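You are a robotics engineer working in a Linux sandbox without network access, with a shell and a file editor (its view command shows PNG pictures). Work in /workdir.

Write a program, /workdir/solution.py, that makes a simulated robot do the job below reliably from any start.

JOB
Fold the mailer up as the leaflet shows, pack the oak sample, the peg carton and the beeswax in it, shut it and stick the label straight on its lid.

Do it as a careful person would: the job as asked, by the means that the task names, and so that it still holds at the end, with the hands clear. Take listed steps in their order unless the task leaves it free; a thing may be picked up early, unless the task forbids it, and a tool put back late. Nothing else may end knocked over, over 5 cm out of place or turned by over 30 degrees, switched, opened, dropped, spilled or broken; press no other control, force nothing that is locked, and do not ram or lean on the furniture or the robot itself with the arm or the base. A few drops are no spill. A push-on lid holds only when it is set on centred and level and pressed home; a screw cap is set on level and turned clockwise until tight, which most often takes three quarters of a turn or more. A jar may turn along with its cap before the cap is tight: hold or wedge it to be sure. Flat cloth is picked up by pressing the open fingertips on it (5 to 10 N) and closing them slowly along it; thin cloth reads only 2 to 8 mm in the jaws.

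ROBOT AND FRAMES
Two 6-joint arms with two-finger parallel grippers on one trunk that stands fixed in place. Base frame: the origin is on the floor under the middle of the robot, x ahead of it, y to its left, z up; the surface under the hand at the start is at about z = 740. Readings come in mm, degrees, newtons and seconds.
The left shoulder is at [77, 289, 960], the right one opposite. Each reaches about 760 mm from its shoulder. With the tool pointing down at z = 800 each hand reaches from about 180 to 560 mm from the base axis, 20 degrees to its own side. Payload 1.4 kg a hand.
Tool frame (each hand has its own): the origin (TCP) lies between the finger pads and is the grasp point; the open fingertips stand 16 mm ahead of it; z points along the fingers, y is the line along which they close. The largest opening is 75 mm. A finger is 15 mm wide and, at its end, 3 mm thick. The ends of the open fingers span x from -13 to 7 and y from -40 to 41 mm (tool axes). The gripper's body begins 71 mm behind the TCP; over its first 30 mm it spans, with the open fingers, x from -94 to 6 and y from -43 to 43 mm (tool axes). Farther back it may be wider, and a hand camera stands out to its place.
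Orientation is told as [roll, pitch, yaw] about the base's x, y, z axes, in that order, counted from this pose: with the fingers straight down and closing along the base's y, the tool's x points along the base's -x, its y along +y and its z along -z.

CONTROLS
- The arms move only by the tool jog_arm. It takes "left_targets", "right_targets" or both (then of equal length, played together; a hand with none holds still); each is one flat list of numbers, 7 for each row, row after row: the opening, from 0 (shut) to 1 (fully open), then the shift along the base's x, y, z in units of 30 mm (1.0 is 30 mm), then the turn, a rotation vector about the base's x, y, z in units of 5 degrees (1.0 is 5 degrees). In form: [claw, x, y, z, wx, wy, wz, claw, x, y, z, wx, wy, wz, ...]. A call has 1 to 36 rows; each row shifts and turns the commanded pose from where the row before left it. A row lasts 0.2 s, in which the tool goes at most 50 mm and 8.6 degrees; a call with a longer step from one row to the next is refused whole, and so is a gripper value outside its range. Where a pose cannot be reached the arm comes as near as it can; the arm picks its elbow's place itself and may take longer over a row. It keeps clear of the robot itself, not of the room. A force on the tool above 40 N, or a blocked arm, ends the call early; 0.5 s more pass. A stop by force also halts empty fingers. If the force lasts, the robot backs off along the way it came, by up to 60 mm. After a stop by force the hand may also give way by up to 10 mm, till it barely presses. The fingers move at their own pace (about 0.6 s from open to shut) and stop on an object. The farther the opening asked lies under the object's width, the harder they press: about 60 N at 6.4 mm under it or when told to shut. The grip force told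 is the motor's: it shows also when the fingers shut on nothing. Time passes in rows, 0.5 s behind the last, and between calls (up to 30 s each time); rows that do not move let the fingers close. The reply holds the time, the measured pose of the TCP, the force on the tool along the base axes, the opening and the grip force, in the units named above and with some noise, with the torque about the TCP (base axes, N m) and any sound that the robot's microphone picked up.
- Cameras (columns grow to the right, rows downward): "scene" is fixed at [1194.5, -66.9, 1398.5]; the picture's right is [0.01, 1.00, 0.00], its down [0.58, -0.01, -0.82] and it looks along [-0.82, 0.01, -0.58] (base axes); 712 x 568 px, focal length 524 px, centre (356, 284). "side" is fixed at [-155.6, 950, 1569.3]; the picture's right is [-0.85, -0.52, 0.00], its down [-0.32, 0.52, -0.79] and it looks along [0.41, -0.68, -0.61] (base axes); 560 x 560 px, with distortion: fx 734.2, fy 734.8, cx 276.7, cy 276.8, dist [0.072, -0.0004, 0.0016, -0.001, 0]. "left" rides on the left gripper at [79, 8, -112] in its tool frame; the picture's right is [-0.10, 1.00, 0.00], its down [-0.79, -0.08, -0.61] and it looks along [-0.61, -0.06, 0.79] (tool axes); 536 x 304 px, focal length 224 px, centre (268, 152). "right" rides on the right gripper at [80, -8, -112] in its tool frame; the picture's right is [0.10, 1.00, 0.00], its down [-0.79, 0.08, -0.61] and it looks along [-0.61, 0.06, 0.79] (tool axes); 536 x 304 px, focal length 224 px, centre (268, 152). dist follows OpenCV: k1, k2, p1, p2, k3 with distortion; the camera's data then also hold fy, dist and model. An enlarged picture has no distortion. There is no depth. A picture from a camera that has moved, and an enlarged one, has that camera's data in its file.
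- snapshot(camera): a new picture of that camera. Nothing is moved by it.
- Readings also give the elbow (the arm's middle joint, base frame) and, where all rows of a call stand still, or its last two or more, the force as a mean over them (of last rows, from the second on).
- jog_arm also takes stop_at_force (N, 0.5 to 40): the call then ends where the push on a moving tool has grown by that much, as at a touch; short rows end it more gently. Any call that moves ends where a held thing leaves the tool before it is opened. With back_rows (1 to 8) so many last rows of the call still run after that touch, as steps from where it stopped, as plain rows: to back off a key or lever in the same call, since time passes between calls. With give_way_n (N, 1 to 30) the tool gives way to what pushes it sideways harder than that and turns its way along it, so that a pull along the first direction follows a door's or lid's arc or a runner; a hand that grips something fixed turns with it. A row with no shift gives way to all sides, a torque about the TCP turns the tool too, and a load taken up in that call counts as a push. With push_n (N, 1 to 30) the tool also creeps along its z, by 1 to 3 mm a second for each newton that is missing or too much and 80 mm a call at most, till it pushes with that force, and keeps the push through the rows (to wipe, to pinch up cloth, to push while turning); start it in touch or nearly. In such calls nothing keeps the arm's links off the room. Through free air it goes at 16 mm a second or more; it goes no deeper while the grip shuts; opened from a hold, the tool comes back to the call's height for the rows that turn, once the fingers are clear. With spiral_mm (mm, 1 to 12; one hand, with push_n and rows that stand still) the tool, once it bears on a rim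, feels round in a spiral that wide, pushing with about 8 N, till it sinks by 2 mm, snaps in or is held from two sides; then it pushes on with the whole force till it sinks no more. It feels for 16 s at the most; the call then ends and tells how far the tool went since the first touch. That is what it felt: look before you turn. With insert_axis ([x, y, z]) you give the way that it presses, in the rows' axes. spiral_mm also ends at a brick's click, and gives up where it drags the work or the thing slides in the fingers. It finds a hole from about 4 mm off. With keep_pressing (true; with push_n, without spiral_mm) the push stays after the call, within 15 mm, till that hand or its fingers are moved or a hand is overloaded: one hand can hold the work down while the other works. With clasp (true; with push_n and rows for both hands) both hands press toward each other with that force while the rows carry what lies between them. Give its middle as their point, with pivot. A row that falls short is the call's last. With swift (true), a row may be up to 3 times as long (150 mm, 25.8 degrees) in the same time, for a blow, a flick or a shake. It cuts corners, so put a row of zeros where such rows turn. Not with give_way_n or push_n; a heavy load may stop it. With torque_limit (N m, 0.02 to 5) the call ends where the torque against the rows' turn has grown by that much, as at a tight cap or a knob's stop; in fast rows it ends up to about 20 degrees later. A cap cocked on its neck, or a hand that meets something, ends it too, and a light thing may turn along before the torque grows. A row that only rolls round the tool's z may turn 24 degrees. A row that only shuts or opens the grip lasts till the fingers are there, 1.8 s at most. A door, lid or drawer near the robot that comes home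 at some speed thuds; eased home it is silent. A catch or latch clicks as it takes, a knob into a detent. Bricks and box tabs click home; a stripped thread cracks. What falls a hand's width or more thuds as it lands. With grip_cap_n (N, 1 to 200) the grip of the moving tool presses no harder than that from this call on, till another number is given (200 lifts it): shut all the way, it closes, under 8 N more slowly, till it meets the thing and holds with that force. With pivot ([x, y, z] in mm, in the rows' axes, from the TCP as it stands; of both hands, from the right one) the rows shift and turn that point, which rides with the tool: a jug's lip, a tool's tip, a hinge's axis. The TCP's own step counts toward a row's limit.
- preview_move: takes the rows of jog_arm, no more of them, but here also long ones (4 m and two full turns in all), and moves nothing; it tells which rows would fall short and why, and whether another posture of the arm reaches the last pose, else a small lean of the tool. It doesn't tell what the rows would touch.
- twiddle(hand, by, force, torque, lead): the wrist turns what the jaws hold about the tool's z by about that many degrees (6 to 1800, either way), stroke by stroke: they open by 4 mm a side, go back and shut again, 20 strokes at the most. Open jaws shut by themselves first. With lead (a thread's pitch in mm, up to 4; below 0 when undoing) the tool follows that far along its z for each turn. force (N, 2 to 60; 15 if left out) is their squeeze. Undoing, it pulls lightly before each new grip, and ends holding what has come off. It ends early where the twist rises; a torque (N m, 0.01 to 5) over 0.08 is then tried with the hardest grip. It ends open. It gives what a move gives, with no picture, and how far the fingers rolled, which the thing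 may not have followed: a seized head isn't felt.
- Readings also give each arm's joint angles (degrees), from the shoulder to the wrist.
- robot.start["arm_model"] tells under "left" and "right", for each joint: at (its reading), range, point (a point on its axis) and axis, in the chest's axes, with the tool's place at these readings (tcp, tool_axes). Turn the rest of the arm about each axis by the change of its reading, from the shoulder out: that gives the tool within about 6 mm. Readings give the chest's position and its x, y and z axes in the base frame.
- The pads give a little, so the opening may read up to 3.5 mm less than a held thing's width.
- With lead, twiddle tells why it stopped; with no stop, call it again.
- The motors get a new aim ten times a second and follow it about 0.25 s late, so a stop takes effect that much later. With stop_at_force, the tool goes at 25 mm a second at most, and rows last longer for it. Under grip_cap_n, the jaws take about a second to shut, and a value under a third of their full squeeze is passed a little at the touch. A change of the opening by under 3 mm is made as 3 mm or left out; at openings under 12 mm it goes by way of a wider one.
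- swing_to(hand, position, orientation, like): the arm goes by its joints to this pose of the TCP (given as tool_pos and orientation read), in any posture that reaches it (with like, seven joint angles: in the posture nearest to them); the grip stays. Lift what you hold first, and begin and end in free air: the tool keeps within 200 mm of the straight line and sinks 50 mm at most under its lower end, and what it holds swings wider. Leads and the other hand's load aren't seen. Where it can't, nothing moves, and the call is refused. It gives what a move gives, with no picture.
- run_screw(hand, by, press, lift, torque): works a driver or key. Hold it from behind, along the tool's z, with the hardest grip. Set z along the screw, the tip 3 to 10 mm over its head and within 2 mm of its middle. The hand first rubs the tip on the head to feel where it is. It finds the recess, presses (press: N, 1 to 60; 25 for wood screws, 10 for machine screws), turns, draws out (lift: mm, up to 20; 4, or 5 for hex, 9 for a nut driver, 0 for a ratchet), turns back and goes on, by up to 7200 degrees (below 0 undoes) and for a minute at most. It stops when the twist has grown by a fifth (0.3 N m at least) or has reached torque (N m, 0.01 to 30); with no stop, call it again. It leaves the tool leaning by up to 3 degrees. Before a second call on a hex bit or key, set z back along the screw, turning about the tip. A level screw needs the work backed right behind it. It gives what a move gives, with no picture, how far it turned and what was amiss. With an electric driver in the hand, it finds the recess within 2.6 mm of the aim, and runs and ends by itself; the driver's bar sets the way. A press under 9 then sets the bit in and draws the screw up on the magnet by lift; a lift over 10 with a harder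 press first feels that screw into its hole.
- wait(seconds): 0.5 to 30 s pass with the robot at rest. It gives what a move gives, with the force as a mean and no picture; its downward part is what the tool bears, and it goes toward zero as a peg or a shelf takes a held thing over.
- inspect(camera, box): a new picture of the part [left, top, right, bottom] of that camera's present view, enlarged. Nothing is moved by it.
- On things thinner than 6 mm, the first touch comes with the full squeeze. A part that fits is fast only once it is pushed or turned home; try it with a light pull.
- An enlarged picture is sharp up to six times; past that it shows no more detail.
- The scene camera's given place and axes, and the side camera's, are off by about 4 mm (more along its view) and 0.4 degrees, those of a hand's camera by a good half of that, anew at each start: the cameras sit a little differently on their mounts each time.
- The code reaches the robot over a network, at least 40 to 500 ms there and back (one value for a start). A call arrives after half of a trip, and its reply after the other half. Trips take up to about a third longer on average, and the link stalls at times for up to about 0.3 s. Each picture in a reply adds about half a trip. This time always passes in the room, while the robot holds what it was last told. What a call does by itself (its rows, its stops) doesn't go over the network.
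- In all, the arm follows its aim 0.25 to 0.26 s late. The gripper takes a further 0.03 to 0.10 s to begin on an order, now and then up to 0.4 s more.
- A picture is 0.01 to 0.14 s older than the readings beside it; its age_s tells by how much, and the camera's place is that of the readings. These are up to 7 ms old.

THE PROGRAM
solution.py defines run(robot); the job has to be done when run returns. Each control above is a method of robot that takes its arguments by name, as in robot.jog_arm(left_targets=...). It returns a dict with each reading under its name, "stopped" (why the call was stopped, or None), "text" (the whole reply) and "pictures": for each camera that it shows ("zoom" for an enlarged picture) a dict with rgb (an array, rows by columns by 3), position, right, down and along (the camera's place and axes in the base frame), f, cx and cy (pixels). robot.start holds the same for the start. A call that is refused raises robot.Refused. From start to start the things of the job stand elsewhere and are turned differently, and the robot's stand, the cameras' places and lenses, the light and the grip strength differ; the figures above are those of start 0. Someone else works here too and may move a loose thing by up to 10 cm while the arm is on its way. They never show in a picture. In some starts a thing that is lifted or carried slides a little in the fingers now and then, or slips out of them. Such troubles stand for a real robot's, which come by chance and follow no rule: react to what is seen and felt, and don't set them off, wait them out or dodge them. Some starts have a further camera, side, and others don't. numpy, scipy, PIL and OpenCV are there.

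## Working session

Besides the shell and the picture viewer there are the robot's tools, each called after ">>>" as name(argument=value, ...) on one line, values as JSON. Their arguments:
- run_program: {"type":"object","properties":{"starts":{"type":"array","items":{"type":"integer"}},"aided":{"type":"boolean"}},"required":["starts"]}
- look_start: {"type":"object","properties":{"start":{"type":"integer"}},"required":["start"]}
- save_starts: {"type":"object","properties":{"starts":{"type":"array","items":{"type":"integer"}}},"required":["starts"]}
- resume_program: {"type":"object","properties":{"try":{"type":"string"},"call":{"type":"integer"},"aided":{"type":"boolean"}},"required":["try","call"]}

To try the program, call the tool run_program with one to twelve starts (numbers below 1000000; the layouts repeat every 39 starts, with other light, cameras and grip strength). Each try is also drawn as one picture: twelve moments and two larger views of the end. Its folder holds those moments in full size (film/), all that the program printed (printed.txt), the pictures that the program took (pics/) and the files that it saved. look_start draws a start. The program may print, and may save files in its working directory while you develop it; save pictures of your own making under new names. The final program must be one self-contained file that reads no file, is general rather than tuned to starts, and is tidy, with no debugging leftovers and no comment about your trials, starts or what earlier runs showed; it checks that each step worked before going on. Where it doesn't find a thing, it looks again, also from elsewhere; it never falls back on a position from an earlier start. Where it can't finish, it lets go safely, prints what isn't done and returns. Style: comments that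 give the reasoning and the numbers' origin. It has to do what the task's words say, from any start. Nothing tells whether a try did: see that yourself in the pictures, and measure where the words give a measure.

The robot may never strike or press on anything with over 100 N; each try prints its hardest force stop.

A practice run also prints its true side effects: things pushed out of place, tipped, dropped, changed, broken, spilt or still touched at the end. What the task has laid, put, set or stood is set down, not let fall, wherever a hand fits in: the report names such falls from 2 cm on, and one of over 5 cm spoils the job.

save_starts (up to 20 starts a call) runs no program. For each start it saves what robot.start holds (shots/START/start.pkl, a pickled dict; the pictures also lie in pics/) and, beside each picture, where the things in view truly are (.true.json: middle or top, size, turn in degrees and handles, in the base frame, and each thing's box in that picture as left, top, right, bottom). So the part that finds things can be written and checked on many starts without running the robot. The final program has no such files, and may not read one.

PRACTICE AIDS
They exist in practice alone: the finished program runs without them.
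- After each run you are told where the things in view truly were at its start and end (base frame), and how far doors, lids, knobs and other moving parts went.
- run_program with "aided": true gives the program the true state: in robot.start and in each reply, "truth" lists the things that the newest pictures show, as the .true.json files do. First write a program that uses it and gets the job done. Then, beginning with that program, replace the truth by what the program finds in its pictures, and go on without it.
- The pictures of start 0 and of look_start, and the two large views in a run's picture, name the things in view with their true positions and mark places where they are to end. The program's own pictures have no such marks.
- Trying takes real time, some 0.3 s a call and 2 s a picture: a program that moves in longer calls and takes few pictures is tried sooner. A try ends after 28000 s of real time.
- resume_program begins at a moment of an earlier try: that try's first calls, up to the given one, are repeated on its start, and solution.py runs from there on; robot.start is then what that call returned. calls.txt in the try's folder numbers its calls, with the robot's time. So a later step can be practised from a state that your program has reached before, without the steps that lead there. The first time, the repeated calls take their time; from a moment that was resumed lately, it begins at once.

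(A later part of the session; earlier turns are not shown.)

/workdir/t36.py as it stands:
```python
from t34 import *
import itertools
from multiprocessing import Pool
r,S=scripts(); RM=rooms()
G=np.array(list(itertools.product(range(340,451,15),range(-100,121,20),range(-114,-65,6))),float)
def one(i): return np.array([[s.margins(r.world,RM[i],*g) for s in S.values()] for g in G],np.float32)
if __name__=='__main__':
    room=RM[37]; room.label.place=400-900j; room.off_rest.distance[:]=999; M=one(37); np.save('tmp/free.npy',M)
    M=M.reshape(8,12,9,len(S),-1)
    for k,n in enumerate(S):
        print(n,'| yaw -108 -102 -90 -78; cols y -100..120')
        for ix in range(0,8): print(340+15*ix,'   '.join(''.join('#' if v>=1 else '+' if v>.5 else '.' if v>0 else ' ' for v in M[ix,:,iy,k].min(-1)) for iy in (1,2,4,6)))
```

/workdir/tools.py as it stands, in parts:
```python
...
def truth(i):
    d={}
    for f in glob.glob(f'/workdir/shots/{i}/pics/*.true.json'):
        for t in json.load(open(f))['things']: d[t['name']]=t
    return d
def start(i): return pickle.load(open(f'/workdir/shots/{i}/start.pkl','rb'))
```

```bash
cd /workdir; cat src/k_shut.py src/m_plan.py src/y_dev.py src/z_exp.py
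```

```text
# ---------------------------------------------------------------- shutting

WING_CREASE, LID_CREASE, TUCK_CREASE = 81.7, 128.0, 243.0
BESIDE = aim((215, 0, 200), 0, (40, -14), OPEN)


def in_plane(frame, point, slant, width, at=(0, 0, 10)):
    """The jaws round a panel, coming from its right side and by `slant` degrees from its far end."""
    return aim(NOTHING, 0, (90 - slant, 0), width, at=at).moved(frame @ shift(*point) @ spin(X, -90))


class Shutter(Folder):
    def steady(self, hand):
        """Presses the box on the table by the front end of a side wall, leaning out of the lid's way."""
        on = aim((93, -18, 73), -127, (23, -25))
        self.move(hand, on.moved(shift(15, 0, 45)), on.moved(shift(z=7)), within=1.5)
        self.press(hand, on, on.but(force=(-3, 0, -20)), speed=50); self.show("steady", hand)

    def look_at_lid(self, hand, ranges):
        self.move(hand, BESIDE)
        self.survey(ranges, 3, (hand, "scene"))

    def raise_lid(self, hand, last):
        def pulling(angle, force):
            frame = self.panel(hand, "tuck", {"lid": angle})
            return aim(apply(frame, (10, 305, 0)), -105, (14, -39), 0, force * frame[:3, 2], (7, 0, -2))

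        rest = self.angle("lid")
        near = pulling(rest, 0).moved(shift(y=10, z=6))
        self.move(hand, near.moved(shift(120)), near)
        self.press(hand, *[pulling(a, 1.2) for a in steps(rest, last, 10)], speed=70, rest=1); self.show("raised", hand)
        self.press(hand, *[pulling(a, 0) for a in steps(last, -12)], pulling(-12, 0).moved(shift(120)), speed=120)
        self.world.expect("lid", 2, 5)
        self.look_at_lid(hand, {"lid": (-35, 30)})

    def fold_wing(self, hand):
        name = hand + " wing"

        def pinching(angle, lid, width=0):
            frame = self.panel(hand, "right wing", {"lid": lid, "right wing": angle})
            return in_plane(frame, (WING_CREASE + 42, LID_CREASE + 68, CARD / 2), 42, width)

        def drawn_back(jaws, by):
            return jaws.moved(shift(*-by * jaws.tool[:3, 2]))

        lid = self.angle("lid")
        around = pinching(self.angle(name), lid, 40)
        self.move(hand, drawn_back(around, 60), around, within=2)
        self.press(hand, around.but(0), rest=5, grip_cap_n=200); self.show("pinched", hand)
        low = min(lid, 0)
        self.press(hand, *[pinching(a, low) for a in steps(0, 105, 10)], speed=80, rest=1); self.show("twisted", hand)
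        self.press(hand, *[pinching(a, low) for a in steps(105, 53, 10)], speed=120)
        self.press(hand, pinching(53, low, 36), rest=2)
        self.move(hand, drawn_back(pinching(53, low, 36), 55), drawn_back(pinching(15, low, 36), 75))
        self.world.expect(name, 53, 5)
        self.look_at_lid(hand, {"lid": (-35, 30), name: (0, 80)})

        def squeezing(angle, force):
            # The front fingertip goes round the crease at 42 mm; the rear finger backs the lid.
            front, rear = CARD / 2 + 42 * sin(angle) - CARD / 2 * cos(angle), np.interp(angle, (90, 130), (-6, 0))
            frame = self.panel(hand, "lid", {"lid": np.interp(angle, (60, 90), (lid, min(lid, 0)))})
            jaws = in_plane(frame, (WING_CREASE + 42 * cos(angle) + 5, LID_CREASE + 68, CARD / 2 + (front + rear) / 2), 30,
                            front - rear + 3 * (angle < 175) - 4 * (angle >= 175), (0, 0, 16))
            return jaws.but(force=(-force * sin(angle), 0, -force / 2))

        lid, rest = self.angle("lid"), self.angle(name)
        near = squeezing(max(rest, 50), 0).moved(shift(12))
        self.move(hand, drawn_back(near, 60), near, within=2)
        self.press(hand, *[squeezing(a, np.interp(a, (50, 110), (0.5, 3))) for a in steps(max(rest, 50), 120, 10)], speed=50); self.show("120", hand)
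        self.press(hand, *[squeezing(a, 3) for a in steps(120, 170, 10)[1:]], speed=40); self.show("170", hand)
        self.press(hand, squeezing(180, 0).but(0), rest=4); self.show("flat", hand)
        self.press(hand, *[squeezing(a, 0) for a in steps(160, 75, 15)], speed=70); self.show("let", hand)
        self.move(hand, drawn_back(squeezing(75, 0), 60))
        self.world.expect(name, 93, 5)
        self.look_at_lid(hand, {"lid": (-35, 30), name: (30, 110)})

    def crease_tuck(self, hand):
        def pinching(lid, tuck, width=0):
            frame = self.panel(hand, "tuck", {"lid": lid, "tuck": tuck})
            return in_plane(frame, (38, TUCK_CREASE + 44, CARD / 2), 68, width)

        def drawn_back(jaws, by):
            return jaws.moved(shift(*-by * jaws.tool[:3, 2]))

        # Up there the wrist must lean toward the robot by 15 degrees; the closing jaws bend the flap by what is lacking.
        lacking = max(15 - self.angle("lid"), 0)
        lid, first = self.angle("lid") - 0.38 * lacking, 1.38 * lacking
        around = pinching(lid, first, 44)
        self.move(hand, drawn_back(around, 40).moved(shift(70)), drawn_back(around, 40), around, within=2)
        self.press(hand, around.but(0), rest=5, grip_cap_n=200); self.show("pinched", hand)
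        self.press(hand, *[pinching(np.interp(a, (first, 116), (lid, -44)), a) for a in steps(first, 116, 8)], speed=70, rest=1); self.show("creased", hand)
        self.press(hand, *[pinching(np.interp(a, (58, 116), (-15, -44)), a) for a in steps(116, 58, 10)], speed=100); self.show("back", hand)
        self.press(hand, pinching(-15, 58, 36), rest=2)
        self.move(hand, drawn_back(pinching(-15, 58, 36), 45), drawn_back(pinching(-15, 58, 36), 45).moved(shift(90)))
        self.world.expect("lid", -15, 5)
        self.world.expect("tuck", 58, 5)
        self.look_at_lid(hand, {"lid": (-40, 20), "tuck": (20, 80)})

    def shut(self, hand):
        lid, rest = self.angle("lid"), self.angle("tuck")

        def force(lid, tuck):
            """What the front fingertip must put on the flap to turn both creases (some 170 and 190 N mm)."""
            across = np.clip(3.5 * (tuck - rest), 0, 190) / 38
            along = (170 - across * (115 * cos(tuck) + 38)) / (115 * sin(tuck))
            return self.panel(hand, "tuck", {"lid": lid, "tuck": tuck})[:3, :3] @ (0, along, across)

        def pushing(lid, tuck, lean, width):
            frame = self.panel(hand, "tuck", {"lid": lid, "tuck": tuck})
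            return against("tuck", frame, (20, TUCK_CREASE + 38), 0, (22, -lean), width, 1).but(force=force(lid, tuck))

        def astride(lid, tuck):
            """The fingertips on both sides of the ridge: their distance sets the flap's angle."""
            frames = [self.panel(hand, name, {"lid": lid, "tuck": tuck}) for name in ("tuck", "lid")]
            front, rear = apply(frames[0], (25, TUCK_CREASE + 38, 1)), apply(frames[1], (25, TUCK_CREASE - 30, 1))
            span = rear - front
            return aim((front + rear) / 2, 0, (22, -np.degrees(np.arctan2(span[2], span[1]))), np.linalg.norm(span),
                       0.7 * force(lid, tuck) + 0.6 * frames[1][:3, 2], (7, 0, 16.3))

        def pressing(lid, lean, force, width=OPEN):
            frame = self.panel(hand, "lid", {"lid": lid})
            return aim(apply(frame, (25, TUCK_CREASE - 30, 1)), 0, (22, -lean), width, force * frame[:3, 2], (7, -width / 2, 16.3))

        near = pushing(lid, rest - 14, 22, OPEN).but(force=NOTHING)
        self.move(hand, near.moved(shift(100, 0, 45)), near.moved(shift(z=35)), near, within=2)
        self.press(hand, *[pushing(a, *blend(a, (lid, 20, 42), (rest + 5, 80, 97), (22, 18, 12), (75, 75, 50))) for a in steps(lid, 42, 6)], speed=50)
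        self.show("lid 42", hand)
        self.press(hand, *[astride(np.interp(a, (100, 117), (45, 50)), a) for a in steps(100, 117, 4)], speed=40, rest=1); self.show("folded", hand)
        self.press(hand, *[astride(a, 117) for a in steps(50, 66, 4)], speed=40, rest=1); self.show("in", hand)
        self.press(hand, pressing(66, 45, 3, 40), pressing(67, 25, 3, 60), pressing(68, 6, 3), speed=60, rest=1); self.show("opened", hand)
        self.press(hand, *[pressing(a, 6, np.interp(a, (66, 90), (3, 7))) for a in steps(70, 91, 6)], speed=40, rest=1); self.show("down", hand)
        self.press(hand, pressing(91, 6, 14), speed=40, rest=1); self.show("home", hand)
        self.press(hand, pressing(90, 6, 0), pressing(90, 6, 0).moved(shift(z=30)), speed=60, rest=1); self.show("off", hand)
        self.world.expect("lid", 88, 2)
        self.world.expect("tuck", 90, 2)
        self.look_at_lid(hand, {"lid": (40, 92)})


Packer = Shutter


# ---------------------------------------------------------------- choosing where to fold

class Rehearsal(Shutter):
    """Goes through the moves without the robot, with the mailer at the origin, and notes where hands and card get to."""

    def __init__(self, rig):
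        self.world = World(rig.robot.start)
        self.arms = {hand: Arm(self.world, hand, rig.robot.start) for hand in HANDS}
        for hand, arm in self.arms.items():
            arm.aim = self.placed(hand, [PARKED])[0]
        self.moments, self.card, self.aside = [], [], set()

    def play(self, paths, *_, **options):
        self.aside -= set(paths)
        for k in range(max(map(len, paths.values()))):
            ends = {hand: paths[hand][min(k, len(paths[hand]) - 1)] if hand in paths else arm.aim for hand, arm in self.arms.items()}
            count = int(max(np.abs(between(self.arms[hand].aim.tool, ends[hand].tool) / (30, 30, 30, 15, 15, 15)).max() for hand in paths)) + 1
            self.moments += [{hand: arm.aim.toward(ends[hand], (i + 1) / count) for hand, arm in self.arms.items() if hand not in self.aside}
                             for i in range(count)]
            for hand in paths:
                self.arms[hand].aim = ends[hand]
        frames = np.array(list(self.world.frames().values()))[EDGE_PANEL]
        self.card.append(np.einsum("nij,nj->ni", frames[:, :3, :3], EDGE_POINT) + frames[:, :3, 3])
        return {}

    def go(self, speed=None, within=None, **paths):
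        self.play(paths)

    def stand_by(self, *hands):
        self.park(*hands)
        self.aside |= set(hands)

    def survey(self, *_, **options):
        return 1

    def require(self, holds, complaint):
        pass

    def show(self, *_):
        pass


class Script:
    """What a rehearsal needs, wherever the mailer lies."""

    def __init__(self, rehearsal):
        def distinct(hands, moments):
            tools = np.array([[moment[hand].tool for hand in hands] for moment in moments])
            keep = thinned((tools[..., :3, :] * (60, 60, 60, 1)).reshape(len(tools), -1), 15)
            return [(tools[keep, k], np.array([moments[i][hand].width for i in keep])) for k, hand in enumerate(hands)]

        def underside(points):
            points = points[np.argsort(points[:, 2])]
            return points[thinned(points[:, :2], 10)]

        self.poses = {hand: distinct([hand], [moment for moment in rehearsal.moments if hand in moment])[0] for hand in HANDS}
        pairs = distinct(HANDS, [moment for moment in rehearsal.moments if len(moment) == 2])
        lie = shift(390) @ spin(Z, -90)
        nearest = np.argsort(arms_apart(*[(lie @ tools, widths) for tools, widths in pairs]))[:40]
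        self.pairs = [(tools[nearest], widths[nearest]) for tools, widths in pairs]
        self.hands = underside(np.vstack([hand_points(*poses)[0].reshape(-1, 3) for poses in self.poses.values()]))
        self.card = underside(np.vstack(rehearsal.card))

    def margins(self, world, room, x, y, yaw):
        lie = shift(x, y) @ spin(Z, yaw)
        hands, card = apply(lie, self.hands), apply(lie, self.card)
        tips = hands[hands[:, 2] < TABLE + 5]
        return np.r_[room.clearance(hands, room.feeder()).min() / 14, room.clearance(card, room.feeder()).min() / 12,
                     outside(hands, *CROSSBAR).min() / 25, -room.off_table(flat(tips)).max(initial=-99) / 12,
                     arms_apart(*[(lie @ tools, widths) for tools, widths in self.pairs]).min() / 25,
                     np.concatenate([arm_margins(world, room, hand, lie @ self.poses[hand][0]).min(1) for hand in HANDS])]


import pickle, os, copy, time, traceback, glob, re
np.set_printoptions(precision=1, suppress=True, linewidth=200)
FAKE = os.environ.get('V'); NUMBER = int(FAKE or re.findall(r'start(\d+)', os.getcwd())[-1])
class Stub:
    def __init__(s, robot, start): s.robot, s.start = robot, start
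    def __getattr__(s, k): return getattr(s.robot, k)
TOP = globals().get('Packer', Folder)
class Dev(TOP):
    def __init__(s, robot):
        s.n = 0; s.tr = {}; s.fits = []; s.out = open('log.txt', 'a'); s.clock = 0; s.done = None; s.fresh = []; c = None; now = robot.start
        if now['clock'] > 1:
            f = min(glob.glob(f'/workdir/ckpt/{NUMBER}_*.pkl'), key=lambda f: (round(abs(float(f[:-4].split('_')[-1]) - now['clock']), 1), -os.path.getmtime(f)))
            c = pickle.load(open(f, 'rb')); robot = Stub(robot, c['start']); s.say('resumed', f, now['clock'])
        s.upd(robot.start); s.cams = {k: View(v) for k, v in robot.start['pictures'].items() if k not in HANDS}
        super().__init__(robot)
        if c:
            s.__dict__.update(c['dev']); s.world.__dict__.update(c['world'])
            for h, a in s.arms.items():
                a.__dict__.update(c[h]); a.aim = Aim(**c[h + 'aim']); a.read(now)
        fit = s.world.fit
        def logged(views, *a, **o):
            w = s.world; x, P = w.x.copy(), w.P.copy(); g = fit(views, *a, **o); vs = []
            for v in views:
                v = copy.copy(v); v.rgb = v.rgb.clip(0, 255).astype(np.uint8); vs.append(v.__dict__)
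            s.fits.append(dict(n=s.n, views=vs, x0=x, P0=P, x=w.x.copy(), mounts=w.mounts, truth={k: s.tr[k] for k in s.fresh}))
            if s.done: s.say(f'   look {s.n} {g[0]}/{g[1]}', w.x[w.at['mailer']], ' '.join(f'{s.short(k)}={a:.0f}' for k, a in w.angles().items() if abs(a) > 1.5), '|', s.state())
            return g
        s.world.fit = logged
    def checkpoint(s, name):
        s.done = name
        if FAKE: return
        s.call('wait', seconds=0.5)
        c = dict(start=s.robot.start, dev={k: v for k, v in s.__dict__.items() if k in ('n', 'tr', 'done') + KEEP}, world={k: v for k, v in s.world.__dict__.items() if k not in ('chains', 'fit')})
        for h, a in s.arms.items(): c[h] = {k: v for k, v in a.__dict__.items() if k not in ('world', 'chain', 'aim')}; c[h + 'aim'] = a.aim.__dict__
        pickle.dump(c, open(f'/workdir/ckpt/{NUMBER}_{name}_{s.clock}.pkl', 'wb')); s.say(f'== {name} done at call {s.n} t={s.clock:.0f}')
    def upd(s, r):
        for t in r.get('truth', []): s.tr[t['name']] = t
        if 'truth' in r: s.fresh = [t['name'] for t in r['truth']]
        s.clock = r.get('clock', s.clock)
        if 'left_grip_force' in r: s.last = r
    def call(s, tool, **a):
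        r = super().call(tool, **a); s.n += 1; s.upd(r)
        if tool in ('jog_arm', 'swing_to', 'wait'):
            extra = [l for l in r['text'].split('\n') if not any(l.startswith(k) for k in ('clock', 'left_', 'right_', 'chest', 'left joints allow', 'right joints allow', 'stops so far'))]
            extra += [(k, v) for k, v in r.items() if k not in s.robot.start and k != 'truth' and not k.startswith(HANDS)]
            if extra: s.say('  ', s.n, extra)
        return r
    def say(s, *a): print(*a, file=s.out, flush=True)
    def short(s, k): return ''.join(w[0] for w in k.split()) if ' ' in k else k[:2]
    def now(s, k, default=0): return s.tr.get('mailer ' + k, {}).get('now', default)
    def zoom(s, name, P, half):
        v = s.cams[name]; p = v.project(P); h = half * v.f[0] / v.depth(P)
        return s.call('inspect', camera=name, box=[int(p[0] - h), int(p[1] - h), int(p[0] + h), int(p[1] + h)])
    def peek(s, half=200):
        for n in s.cams: s.zoom(n, s.world.floor()[:3, 3] + (0, 0, 50), half)
    def state(s):
        m = s.tr.get('mailer')
        return ("M=%.0f,%.0f,%.0f,%.0f,%.0f " % (*m['centre'], m['yaw'], m['tilt']) if 'mailer' in s.fresh else '') + ' '.join(s.short(n[7:]) + f"={s.tr[n]['now']:.0f}" for n in s.fresh if abs(s.tr[n].get('now', 0)) >= 1.5)
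    def show(s, tag, *hs):
        B = inverse(s.world.floor()); out = f"{s.n} t={s.clock:.0f} {tag}:"
        for h in hs:
            a = s.arms[h]; p = apply(B @ a.tool(), a.aim.at)
            out += f" {h[0]} {np.round(p).astype(int)} err{np.round(p - apply(B @ a.aim.tool, a.aim.at)).astype(int)} w{a.width:.1f} g{s.last[h + '_grip_force']:.0f} F{np.round(B[:3, :3] @ a.force).astype(int)}"
        s.say(out, s.state())
    def outlines(s, low, tall):
        out = []
        for n, t in s.tr.items():
            if n in ('oak sample', 'peg carton', 'beeswax', 'label'):
                a, b = (120, 125) if n == 'label' else t['size'][:2]
                out.append((flat(t['centre']) + heading(t['yaw']) * (np.array([a + b * 1j, a - b * 1j, -a - b * 1j, -a + b * 1j]) / 2 + (28j if n == 'label' else 0)), tall if n == 'label' else low))
        return out
    def save(s):
        pickle.dump(dict(start={k: v for k, v in s.robot.start.items() if k != 'pictures'}, fits=s.fits), open('log.pkl', 'wb'))
KEEP = ()
def run(robot):
    d = Dev(robot); todo = stages(d); names = [n for n, _ in todo]
    try:
        for name, step in todo[names.index(d.done) + 1 if d.done else 0:]:
            step(); d.checkpoint(name)
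    except Exception: print(traceback.format_exc())
    d.save()
def calibrate(d):
    w = d.world; m = d.tr['mailer']; w.reset(w.at['mailer'], [*m['centre'][:2], m['yaw']], [1, 1, .5])
    for h in HANDS: w.fit([d.view(h, d.robot.start['pictures'][h])], (30, 30, 20, 20, 12, 8, 5, 3, 2, 2))
    B = shift(*w.floor()[:3, 3]) @ spin(Z, -90)
    for (u, v, z), cam, lean in (((140, 20, 130), -80, (0, 0)), ((130, -30, 90), -40, (25, -12)), ((130, 20, 100), 0, (5, 0)), ((120, 0, 70), 0, (25, 0))):
        d.go(left=[aim((-u, v, z), -180 - cam, (-lean[0], lean[1]), OPEN).moved(B)], right=[aim((u, v, z), cam, lean, OPEN).moved(B)])
        d.look('left', 'right', reaches=(20, 12, 8, 5, 3, 2, 2))
    d.park(*HANDS)
def place(x, y, yaw): return shift(x, y, TABLE) @ spin(Z, yaw)
def stages(d):
    def cal():
        views = d.explore(); d.world.fit(views[-2:], (2,))
        out = []
        for v in views:
            d.world.place(v); v = copy.copy(v); v.rgb = v.rgb.clip(0, 255).astype(np.float16); out.append(v.__dict__)
        pickle.dump(dict(views=out, truth=d.tr, x=d.world.x), open('views.pkl', 'wb'))
    return [('cal', cal)]
```

```bash
cd /workdir; cat z_old.py; cat t34.py; cat t33.py; cat t30.py; cat t38.py
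```

```text
def stages(d):
    def fake(**k):
        if FAKE:
            for c, a in k.items(): d.world.expect(c.replace('_', ' '), a, 1)
    if FAKE:
        up = d.fold_ear
        d.fold_ear = lambda h, c: (d.world.expect(f'{h} {c}', 6, 1), up(h, c))
        if os.environ.get('FROM'):
            d.done = os.environ['FROM']; w = d.world; w.reset(w.at['mailer'], [393, float(os.environ.get('BY', 7)), -90], [1, 1, 1]); fake(front=90, back=90, lid=-33)
            for h in HANDS:
                for c in ('front ear', 'back ear', 'outer', 'top', 'inner'): w.expect(f'{h} {c}', 90, 1)
            d.park(*HANDS)
    Y0 = {7: 28}.get(NUMBER, 15)
    return [('cal', lambda: calibrate(d)),
            ('place', lambda: (d.bring([(392, y, -92) for y in (Y0, Y0 + 6)], 12), d.park(*HANDS))),
            ('rbe', lambda: d.fold_ear('right', 'back ear')),
            ('rfe', lambda: d.fold_ear('right', 'front ear')),
            ('lbe', lambda: d.fold_ear('left', 'back ear')),
            ('lfe', lambda: d.fold_ear('left', 'front ear')),
            ('ro', lambda: d.crease_flap('right')),
            ('lo', lambda: d.crease_flap('left')),
            ('front', lambda: d.crease_front()),
            ('back1', lambda: d.stroke('right', 'back', 32, -6)),
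            ('back2', lambda: d.stroke('left', 'back', 63, -6)),
            ('lid', lambda: (d.bend_lid_back('right'), fake(lid=-33))),
            ('back3', lambda: d.stroke('right', 'back', 94, -6)),
            ('walls', lambda: (d.close_walls('right'), fake(front=91))),
            ('rroll', lambda: d.roll_side('right')),
            ('lroll', lambda: (d.let_go('left'), d.survey(), d.hold_side('right'), d.roll_side('left'))),
            ('free', lambda: (d.let_go('right'), d.survey(), d.peek())),
            ('raise', lambda: (d.steady('left'), d.raise_lid('right', 18), fake(lid=0))),
            ('rwing', lambda: (d.fold_wing('right'), d.peek())),
            ('lwing', lambda: (d.let_go('left'), d.survey(), d.park('right'), d.steady('right'), d.fold_wing('left'))),
            ('tuck', lambda: (d.crease_tuck('left'), d.peek())),
            ('shut', lambda: (d.shut('left'), d.let_go('right'), d.peek())),
            ('lab', lambda: lab(d)), ('lay', lambda: lay(d)), ('off', lambda: off(d)),
            ]
def label_frame(d):
    t = d.tr['label']; return shift(*t['centre']) @ spin(Z, t['yaw'])
def jaws(phi, sk, al, side, s, w=0):
    p = np.array([-22 * sin(phi), -37, 0]); f = np.array([sin(phi), cos(phi), 0]); c = Z * side
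    down = np.array([-sin(sk), cos(sk), 0])
    return Aim(spin(np.cross(Z, down), al, p + s * down) @ pose(np.c_[np.cross(c, f), c, f], p) @ shift(0, 0, -12), w)
def handzoom(d, hand, P, half):
    v = d.view(hand); c = v.project(P); h = half * v.f[0] / v.depth(P)
    d.call('inspect', camera=hand, box=[int(max(c[0] - h, 0)), int(max(c[1] - h * .8, 0)), int(min(c[0] + h, 535)), int(min(c[1] + h * .8, 303))])
def lshow(d, tag):
    d.show(tag, 'right'); d.say('    ', {k: v for k, v in d.tr['label'].items() if k not in ('box', 'name')}, 'label' in d.fresh)
def lab(d):
    L = label_frame(d); d.park('left'); d.anchor('right')
    def views(P, half=90):
        d.zoom('side', P, half)
    al = 60
    def under(th, w, off=0):
        e = lambda a: np.array([0, -29 * cos(a), 29 * sin(a)])
        return jaws(15, 0, al, -1, 16, w).moved(L @ shift(*e(th) - e(al) + (w / 2 - off) * np.array([0, sin(al), cos(al)])))
    G = under(0, 56, 7); back = G.moved(shift(*-35 * G.tool[:3, 2]))
    d.go(right=[back.moved(shift(z=50)), back], within=2)
    d.go(right=[G], within=1.5, speed=60); views(apply(L, (0, -30, 0)), 60); lshow(d, 'around')
    d.push(30, 1, right=[under(th, np.interp(th, (0, al), (56, 16))) for th in steps(0, al, 12)]); views(apply(L, (0, -30, 0)), 60); lshow(d, 'lifted')
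    d.push(50, 4, right=[under(al, 0)]); views(apply(L, (0, -30, 0)), 60); lshow(d, 'pinched')
    d.push(50, 1, right=[jaws(15, 0, 60, -1, 90).moved(L), jaws(15, 0, 60, -1, 90).moved(L @ shift(z=30))]); views(apply(L, (0, 0, 60))); lshow(d, 'peeled')
def laying(s, al=45, w=0):
    return jaws(15, 0, al, -1, s, w).moved(shift(20.5, 0, 72))
def lviews(d, half=100):
    P = apply(d.world.floor(), (20, 0, 90)); d.zoom('scene', P, half); d.zoom('side', P, half); handzoom(d, 'left', P, half)
def lay(d):
    d.move('left', aim((150, 30, 170), 0, (30, 0), OPEN))
    d.move('right', laying(87).moved(shift(z=50)), laying(87).moved(shift(z=12)), within=1.5); lviews(d); lshow(d, 'over')
    for s in (80, 50, 14):
        d.press('right', laying(s), speed=40, rest=1); lviews(d); lshow(d, f'laid {s}')
def off(d):
    on = aim((89, 27, 73), -59, (22, 8))
    d.move('left', on.moved(shift(25, 0, 40)), on.moved(shift(z=7)), within=2); d.press('left', on, on.but(force=-16 * Z), rest=1); d.show('holds', 'left')
    G = laying(14, w=14)
    d.press('right', G, rest=3); lshow(d, 'opened')
    for k, s in enumerate((12, 24, 36, 50, 62)):
        d.press('right', G.moved(shift(0, -s, -2)), speed=40, rest=1); d.zoom('side', apply(d.world.floor(), (20, 0, 90)), 100); lshow(d, f'away {s}')
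    d.let_go('left'); d.park('right'); lviews(d); lshow(d, 'free')
from t33 import *
def rooms():
    out=[]
    for d in pickle.load(open('tmp/rooms.pkl','rb')):
        r=Room.__new__(Room); r.goods,r.label=the_goods(),the_label()
        for t,p in zip(r.goods+[r.label],d['goods']+[d['label']]): t.place,t.yaw=p
        r.off_table=Plan.__new__(Plan); r.off_table.distance=d['off_table']; r.wood=d['wood']
        r.off_rest=Plan((d['off_rest']<0)&(TABLE_GRID.real>540)&(TABLE_GRID.imag>-70)&(TABLE_GRID.imag<600)); out.append(r)
    return out
def stages(d):
    return [('ears', lambda: [d.fold_ear(h,e) for h in ('right','left') for e in ('back ear','front ear')]),
            ('flaps', lambda: (d.crease_flap('right'),d.crease_flap('left'))),
            ('front', lambda: d.crease_front()),
            ('back', lambda: (d.stroke('right', 'back', 32, -6), d.stroke('left', 'back', 63, -6),d.bend_lid_back('right'),d.stroke('right', 'back', 94, -6), d.close_walls('right'))),
            ('roll', lambda: (d.roll_side('right'),d.let_go('left'), d.hold_side('right'), d.roll_side('left'),d.let_go('right'))),
            ('wings', lambda: (d.steady('left'), d.raise_lid('right', 18),d.fold_wing('right'),d.let_go('left'), d.park('right'), d.steady('right'), d.fold_wing('left'))),
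            ('shut', lambda: (d.crease_tuck('left'),d.shut('left'), d.let_go('right')))]
NAMES='hand card bar edge gap Lj Lobs Lbar Rj Robs Rbar'.split()
def scripts():
    r=Rig(R(37)); d=Rehearsal(r); S={}
    for n,f in stages(d):
        d.moments,d.card=[],[]; f(); S[n]=Script(d)
    return r,S
if __name__=='__main__':
    t0=time.time(); r,S=scripts(); print(time.time()-t0); room=rooms()[37]; print(NAMES)
    for n,s in S.items():
        t0=time.time(); m=s.margins(r.world,room,392,10,-90); print(n.ljust(6),m.round(1),len(s.hands),len(s.card),[len(p[0]) for p in s.poses.values()],'%.3f'%(time.time()-t0))
from t30 import *
class R:
    def __init__(s,i): s.start=start(i)
def rig(i):
    r=Rig(R(i)); w=r.world; V={k:r.view(k,p) for k,p in r.robot.start['pictures'].items()}; m=truth(i)['mailer']
    w.reset(w.at['mailer'],[*m['centre'][:2],m['yaw']],(1,1,.5))
    for k in V: w.fit([V[k]],WIDE_REACHES)
    for v in V.values(): w.place(v)
    return r,list(V.values())
def room_of(i):
    r,V=rig(i)
    if i+39 in STARTS: V=load(i+39)[0]
    for v in V: v.tones=tones(v)
    room=Room(V,r.world.floor()); T=truth(i)
    for th in room.goods+[room.label]:
        t=T.get(th.name)
        if t: th.place,th.yaw=flat(t['centre']),t['yaw']
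        else: _,th.place,th.yaw=th.seek(V)
    room.map_the_rest(); return room
if __name__=='__main__':
    rooms=[room_of(i) for i in range(39)]; pickle.dump([{k:(v.distance if isinstance(v,Plan) else [(t.place,t.yaw) for t in v] if k=='goods' else (v.place,v.yaw) if k=='label' else v) for k,v in r.__dict__.items()} for r in rooms],open('tmp/rooms.pkl','wb'))
    ims=[]
    for i,r in enumerate(rooms):
        im=np.dstack([r.wood*200,(r.off_table.distance<0)*100,(r.off_rest.distance<0)*255]).astype(np.uint8)[::-1,::-1].copy(); cv2.putText(im,str(i),(2,195),0,.6,(255,255,255),1); ims.append(im)
    sheet([ims[i-39] for i in STARTS]+[ims[i] for i in (1,4,8,10,12,17,21,33)],5)
from dv import *
def load(i,run='056'):
    d=pickle.load(open(glob.glob(f'/workdir/runs/*_start{i}/views.pkl')[-1],'rb')); V=[]
    for s in d['views']:
        v=View.__new__(View); v.__dict__.update(s); v.rgb=v.rgb.astype(np.float32); V.append(v)
    return V,d
STARTS=[39,41,42,44,48,50,52,54,55,57,62,66]
if __name__=='__main__':
    V,d=load(int(sys.argv[1])); print([v.name for v in V])
    sheet([v.rgb.astype(np.uint8) for v in V if v.name=='left']+[v.rgb.astype(np.uint8) for v in V if v.name=='right'][1:7],3)
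from t36 import *
def best(i,names,shift_feeder=0):
    room=RM[i]
    def M(p): return np.array([S[n].margins(r.world,room,*p) for n in names])
    def cost(p): return (np.maximum(1.0-M(p),0)**2).sum()+1e-6*((p[0]-385)**2+(p[1]-5)**2+(4*(p[2]+90))**2)
    P0=sorted([np.array(p,float) for p in itertools.product((340,370,400),range(-150,151,50),(-125,-110,-95,-80))],key=cost)[:3]
    res=min((minimize(cost,p0,method='Nelder-Mead',options=dict(initial_simplex=np.r_[np.zeros((1,3)),np.diag([15,25,6.])]+p0,xatol=1,fatol=.02,maxfev=60)) for p0 in P0),key=lambda r:r.fun)
    m=M(res.x); o=np.argsort(m.ravel())[:4]
    return ' %.0f,%.0f,%.0f '%tuple(res.x)+' '.join(f'{names[k//11] if len(names)>1 else ""}.{NAMES[k%11]}={m.flat[k]:.1f}' for k in o if m.flat[k]<.6)
def job(i): return f'{i:2d} feeder {RM[i].label.place:.0f} {RM[i].label.yaw} all'+best(i,list(S)[:5])+'\n    '+' | '.join(n+best(i,[n]) for n in list(S)[:5])
if __name__=='__main__':
    with Pool(2) as p: print('\n'.join(p.map(job,(0,3,6,11,12,26,27,29))))
```

View /workdir/start0/pics/000_scene.png

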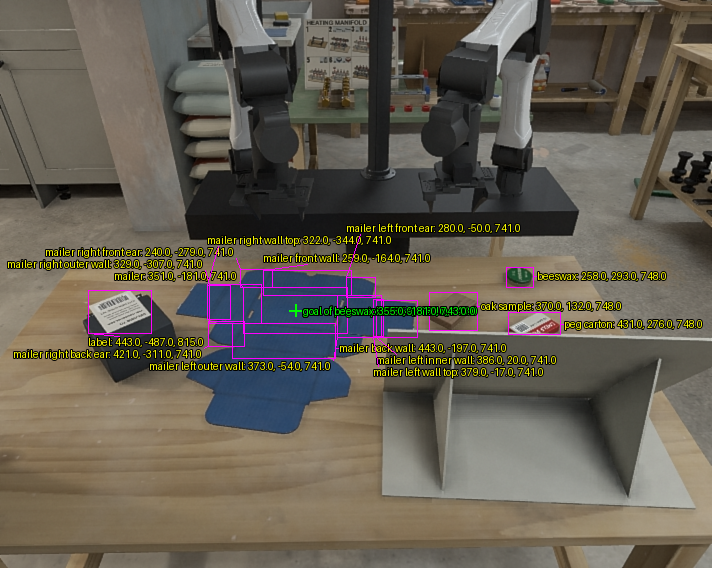

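```bash
cd /workdir; cat dv.py tools.py fake.py t36.py; cat t32.py; python3 - <<'E'
from tools import *
import numpy as np
for i in range(39):
    T=truth(i); f=lambda n:('%4.0f,%4.0f,%4.0f'%(*T[n]['centre'][:2],T[n]['yaw']) if n in T else '      -       ')
    print('%2d'%i,'M',f('mailer'),'L',f('label'),'oak',f('oak sample'),'peg',f('peg carton'),'wax',f('beeswax')[:9],'side' if 'side' in start(i)['pictures'] else '')
E
```

```text
import sys,pickle,glob,json,time
from PIL import Image
for f in sorted(glob.glob('/workdir/src/[a-x]_*.py')): exec(compile(open(f).read(),f,'exec'))
np.set_printoptions(precision=2,suppress=True,linewidth=200)
from tools import truth,start
def draw(w,v,reach=2,k=1.5):
    e,J,m,f=w.misses(v,reach)
    im=cv2.resize(v.rgb.clip(0,255).astype(np.uint8),None,fx=k,fy=k,interpolation=cv2.INTER_CUBIC)
    for p,ok,b,mm in zip(e.pixels,f,e.bare,m):
        cv2.circle(im,tuple(np.round(((p+.5)*k-.5)*8).astype(int)),10,((0,255,0) if b else (0,255,255)) if ok and abs(mm)<1.2 else (255,0,0),-1,cv2.LINE_AA,3)
    return im
def sheet(ims,cols,name='/workdir/tmp/m.png'):
    h=max(i.shape[0] for i in ims); w=max(i.shape[1] for i in ims)
    S=np.zeros((h*(-(-len(ims)//cols)),w*cols,3),np.uint8)
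    for k,i in enumerate(ims): S[k//cols*h:k//cols*h+i.shape[0],k%cols*w:k%cols*w+i.shape[1]]=i
    Image.fromarray(S).save(name)
import numpy as np, json, cv2, glob, pickle
from PIL import Image
def load(path):
    c=json.load(open(path.replace('.png','.json')))
    for k in('position','right','down','along'): c[k]=np.array(c[k],float)
    c['rgb']=np.array(Image.open(path).convert('RGB')); return c
def proj(c,P):
    d=np.asarray(P,float)-c['position']; z=d@c['along']
    return np.stack([c['cx']+c['f']*(d@c['right'])/z, c['cy']+c['f']*(d@c['down'])/z],-1)
def truth(i):
    d={}
    for f in glob.glob(f'/workdir/shots/{i}/pics/*.true.json'):
        for t in json.load(open(f))['things']: d[t['name']]=t
    return d
def start(i): return pickle.load(open(f'/workdir/shots/{i}/start.pkl','rb'))
"""Dry run: a kinematic stand-in for the robot, to catch errors and joint limits."""
import sys,os
from tools import start,truth
import plan
g={}; exec(compile(open('/workdir/solution.py').read(),'solution.py','exec'),g); globals().update(g)
class Fake:
    class Refused(Exception): pass
    def __init__(s,i):
        s.start=start(i); s.start['truth']=list(truth(i).values()); s.r=dict(s.start); s.ch={h:Chain(s.start,h) for h in HANDS}
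        s.q={h:s.ch[h].at for h in HANDS}; s.t=0
        s.T={h:pose(Rotation.from_euler('xyz',s.r[h+'_orientation'],degrees=True).as_matrix()@np.diag([-1.,1,-1]),s.r[h+'_tool_pos']) for h in HANDS}
    def jog_arm(s,**k):
        txt='clock'; R={h:np.reshape(k[h+'_targets'],(-1,7)) for h in HANDS if h+'_targets' in k}; N=len(next(iter(R.values()))); assert N<=36 and all(len(r)==N for r in R.values())
        worst={}; states=[]
        def note(key,val,info): 
            if val<worst.get(key,(1e9,))[0]: worst[key]=(val,info)
        for i in range(N):
            for h,rows in R.items():
                r=rows[i]; assert 0<=r[0]<=1 and np.linalg.norm(r[1:4])*30<=50 and np.linalg.norm(r[4:])*5<=8.6
                s.T[h]=nudge(np.r_[r[1:4]*30,r[4:]*5],s.T[h][:3,3])@s.T[h]
                s.q[h],m=s.ch[h].solve(s.T[h],s.q[h]); mg=np.abs(s.q[h][:,None]-s.ch[h].limits).min(1)-m
                if s.q[h][2]<14: mg[2]=min(mg[2],s.q[h][2]-9)
                note(h+' joint',mg.min(),f'j{mg.argmin()+1} {s.q[h].round()}'); s.r[h+'_width']=max(r[0]*75,0)
            states.append(({h:Aim(inverse(Fake.d.world.floor())@s.T[h],s.r[h+'_width']) for h in HANDS},Fake.d.world.angles()))
        for h in R:
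            s.r[h+'_tool_pos']=s.T[h][:3,3]; s.r[h+'_orientation']=Rotation.from_matrix(s.T[h][:3,:3]@np.diag([-1.,1,-1])).as_euler('xyz',degrees=True)
            s.r[h+'_joint angles']=np.insert(s.q[h],2,0)
        for key,(v,info) in worst.items():
            if v<{'joint':5,'gap':25,'bar':20,'table':5}[key.split()[-1]]: txt+=f'\nLIMIT {key} {v:.0f} {info}'
        m=plan.margins(states,B=Fake.d.world.floor(),free=22); m={k:v for k,v in m.items() if 'joint' not in k and (k[0] in [h[0] for h in R] or k=='gap') and not (('card' in k or 'table' in k) and (Fake.pushing or v[0]>.6))}
        if plan.report(m,.75)!='clear': txt+='\nLIMIT '+plan.report(m,.75)
        s.t+=N*.2+.8
        if os.environ.get('P'): txt+='\nAT '+' '.join(f'{h[0]}{s.T[h][:3,3].round()}{s.q[h].round()}' for h in HANDS)
        return dict(s.r,text=txt,clock=s.t,stopped=None)
    def wait(s,seconds): s.t+=seconds; return dict(s.r,text='clock',clock=s.t,stopped=None)
    def swing_to(s,hand,position,orientation,like=None):
        s.T[hand]=pose(Rotation.from_euler('xyz',orientation,degrees=True).as_matrix()@np.diag([-1.,1,-1]),position); return s.wait(1)
    def snapshot(s,camera): return dict(pictures={camera:s.start['pictures'][camera]})
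    def inspect(s,camera,box): return dict(pictures={'zoom':s.start['pictures'][camera]})
_i,_p,_q=Dev.__init__,Rig.push,Worker.press; Fake.pushing=False
def init(s,r): Fake.d=s; _i(s,r)
def push(s,*a,**k): Fake.pushing=True; r=_p(s,*a,**k); Fake.pushing=False; return r
def press(s,*a,**k): Fake.pushing=True; r=_q(s,*a,**k); Fake.pushing=False; return r
Dev.__init__,Rig.push,Worker.press=init,push,press
World.fit=lambda s,*a,**k:(100,100)
World.search=lambda s,*a,**k:None
Arm.learn=lambda s:s.lead.fill(0)
find_mount=g['find_mount']=lambda v,h:(nominal_mount(h),1)
os.makedirs('/workdir/tmp/fake',exist_ok=True); os.chdir('/workdir/tmp/fake')
for i in sys.argv[1:]:
    open('log.txt','w').close(); t=time.time(); run(Fake(int(i))); L=open('log.txt').read().split('\n')
    print('start',i,'cpu',round(time.time()-t,1),([''] + [l for l in L if ' t=' in l])[-1][:30])
    for k,l in enumerate(L):
        if 'LIMIT' in l: print(l[:230].replace('LIMIT ',''),'<',next((m.split(':')[0] for m in L[k:] if ' t=' in m),''))
from t34 import *
import itertools
from multiprocessing import Pool
r,S=scripts(); RM=rooms()
G=np.array(list(itertools.product(range(340,451,15),range(-100,121,20),range(-114,-65,6))),float)
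def one(i): return np.array([[s.margins(r.world,RM[i],*g) for s in S.values()] for g in G],np.float32)
if __name__=='__main__':
    room=RM[37]; room.label.place=400-900j; room.off_rest.distance[:]=999; M=one(37); np.save('tmp/free.npy',M)
    M=M.reshape(8,12,9,len(S),-1)
    for k,n in enumerate(S):
        print(n,'| yaw -108 -102 -90 -78; cols y -100..120')
        for ix in range(0,8): print(340+15*ix,'   '.join(''.join('#' if v>=1 else '+' if v>.5 else '.' if v>0 else ' ' for v in M[ix,:,iy,k].min(-1)) for iy in (1,2,4,6)))
from t30 import *
for i in STARTS:
    V,d=load(i); t0=time.time()
    for v in V: v.tones=tones(v)
    out=f'{i}'
    for th in the_goods()+[the_label()]:
        t=d['truth'][th.name]; P=flat(t['centre']); s,p,y=th.seek(V); s2=th.seek(V,allowed=np.abs(TABLE_GRID-P)>70)[0]
        out+=f' | {th.name[:3]} {s:.2f}/{s2:.2f} {(p-P).real:4.1f} {(p-P).imag:4.1f} {(y-t["yaw"]+90)%180-90 if th.corner<20 else 0:4.1f}'
    print(out,'%.1f'%(time.time()-t0))
 0 M  351,-181,-100 L  443,-487, -50 oak  370, 132, -42 peg  431, 276, -57 wax  258, 293 side
 1 M  437,  38, -90 L  360,-294,-118 oak  615, 257,-134 peg  537, 432, 128 wax  336, 284 side
 2 M  402, -41,-139 L  471,-411, -67 oak  377, 330,  68 peg  558, 217,-108 wax  327, 172 side
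 3 M  456,-129,-101 L  242,-312, -65 oak  451, 205,  13 peg  233, 109,-146 wax  276, -62 side
 4 M  412,-100, -81 L  318,-481, -75 oak  504, 176,  -1 peg  463, 306, -84 wax  292, 222 side
 5 M  271,  93, -94 L  397,-247,-119 oak  461, 371, -39 peg  351, 403, -92 wax  337, 497 side
 6 M  274, -94, -88 L  486,-346, -91 oak  466, 149, -97 peg  361, 220,  70 wax  255, 235 side
 7 M  366, -20, -87 L  393,-336, -83 oak  531, 375,-112 peg  423, 370, -75 wax  318, 352 side
 8 M  326,  70, -84 L  351,-332,-105 oak  426, 302,  86 peg  569, 365, 141 wax  396, 436 side
 9 M  403,   6,-109 L  500,-325, -85 oak  360, 247,  64 peg  572, 336,  71 wax  589, 137 side
10 M  374, -68,-106 L  481,-500, -68 oak  582, 151,-108 peg  432, 296,-166 wax  310, 185 side
11 M  263, 101, -96 L  419,-313,-119 oak  515, 300, -84 peg  315, 410,  17 wax  427, 307 side
12 M  261, -35, -93 L  379,-460, -84 oak  339, 271, 152 peg  481, 137,   4 wax  463, 258 side
13 M  428, -89,-120 L  386,-508, -81 oak  493, 318,  53 peg  447, 157,-123 wax  322, 268 side
14 M  433,  96,-151 L  488,-312, -98 oak  646, 362, 124 peg  445, 480,  18 wax  354, 279 side
15 M  338, -95,-109 L  460,-405,-112 oak  497, 258, -14 peg  363, 281,   0 wax  386, 187 side
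16 M  424, -99, -89 L  284,-401, -88 oak  545, 312,-171 peg  301, 313,-142 wax  489, 189 side
17 M  422,  64, -92 L  576,-281,-121 oak  657, 313,  -9 peg  612, 409,   5 wax  412, 384 side
18 M  303,-104, -81 L  515,-392, -53 oak  477, 263, 165 peg  382, 158, -77 wax  487, 172 side
19 M  357,  22, -91 L  553,-295, -82 oak  588, 232, -49 peg  557, 414,-111 wax  407, 340 side
20 M  511, -18,   8 L  487,-371, -86 oak  526, 396, -82 peg  339, 399,-168 wax  338, 262 side
21 M  364, -29,-107 L  429,-370,-117 oak  562, 394, 106 peg  557, 202, 115 wax  416, 364 side
22 M  420,-109, -68 L  598,-356,-127 oak  579, 243, 108 peg  527, 339, 176 wax  416, 220 side
23 M  463, -32, -33 L  328,-346, -69 oak  539, 371, -66 peg  343, 204, 103 wax  426, 386 side
24 M  277, -68, -83 L  421,-391, -76 oak  293, 281,   8 peg  535, 316, -19 wax  428, 171 side
25 M  405,  -4,-104 L  263,-355, -83 oak  526, 335, -73 peg  276, 287, -89 wax  357, 331 side
26 M  348, -21, -84 L  474,-247, -81 oak  524, 297,-127 peg  390, 302,-164 wax  256, 285 side
27 M  291,  48,-113 L  378,-246, -99 oak  350, 464,-171 peg  472, 260, 117 wax  307, 375 side
28 M  347,   0, -96 L  475,-380, -98 oak  306, 309,  99 peg  489, 365, 147 wax  277, 187 side
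29 M  325, -38, -94 L  257,-419,-114 oak  384, 273, 105 peg  279, 333,  91 wax  206, 231 side
30 M  274,  74, -98 L  418,-251,-119 oak  531, 344,  32 peg  364, 389,  76 wax  230, 462 side
31 M  394,  48, -79 L  270,-305, -92 oak  285, 352,-131 peg  518, 383,   2 wax  306, 510 side
32 M  353,  -7, -92 L  359,-343, -80 oak  530, 212,  17 peg  457, 341,  40 wax  287, 333 side
33 M  329, 106, -94 L  466,-242, -79 oak  513, 364,-117 peg  286, 431,  68 wax  215, 317 side
34 M  366,  63, -76 L  344,-378, -82 oak  540, 313, 170 peg  464, 442, 104 wax  366, 399 side
35 M  443,  48,-108 L  555,-363, -58 oak  484, 499, 148 peg  634, 257,  -2 wax  370, 279 side
36 M  357, 104,-159 L  294,-345, -94 oak  445, 355, -67 peg  272, 295, 155 wax  405, 465 side
37 M  343, -45,-116 L  269,-366,-113 oak  519, 358, 151 peg  386, 349,-138 wax  224, 333 side
38 M  430,-116, -97 L  490,-469, -96 oak  581, 258,   1 peg  638, 141,  34 wax  433, 278 side
```

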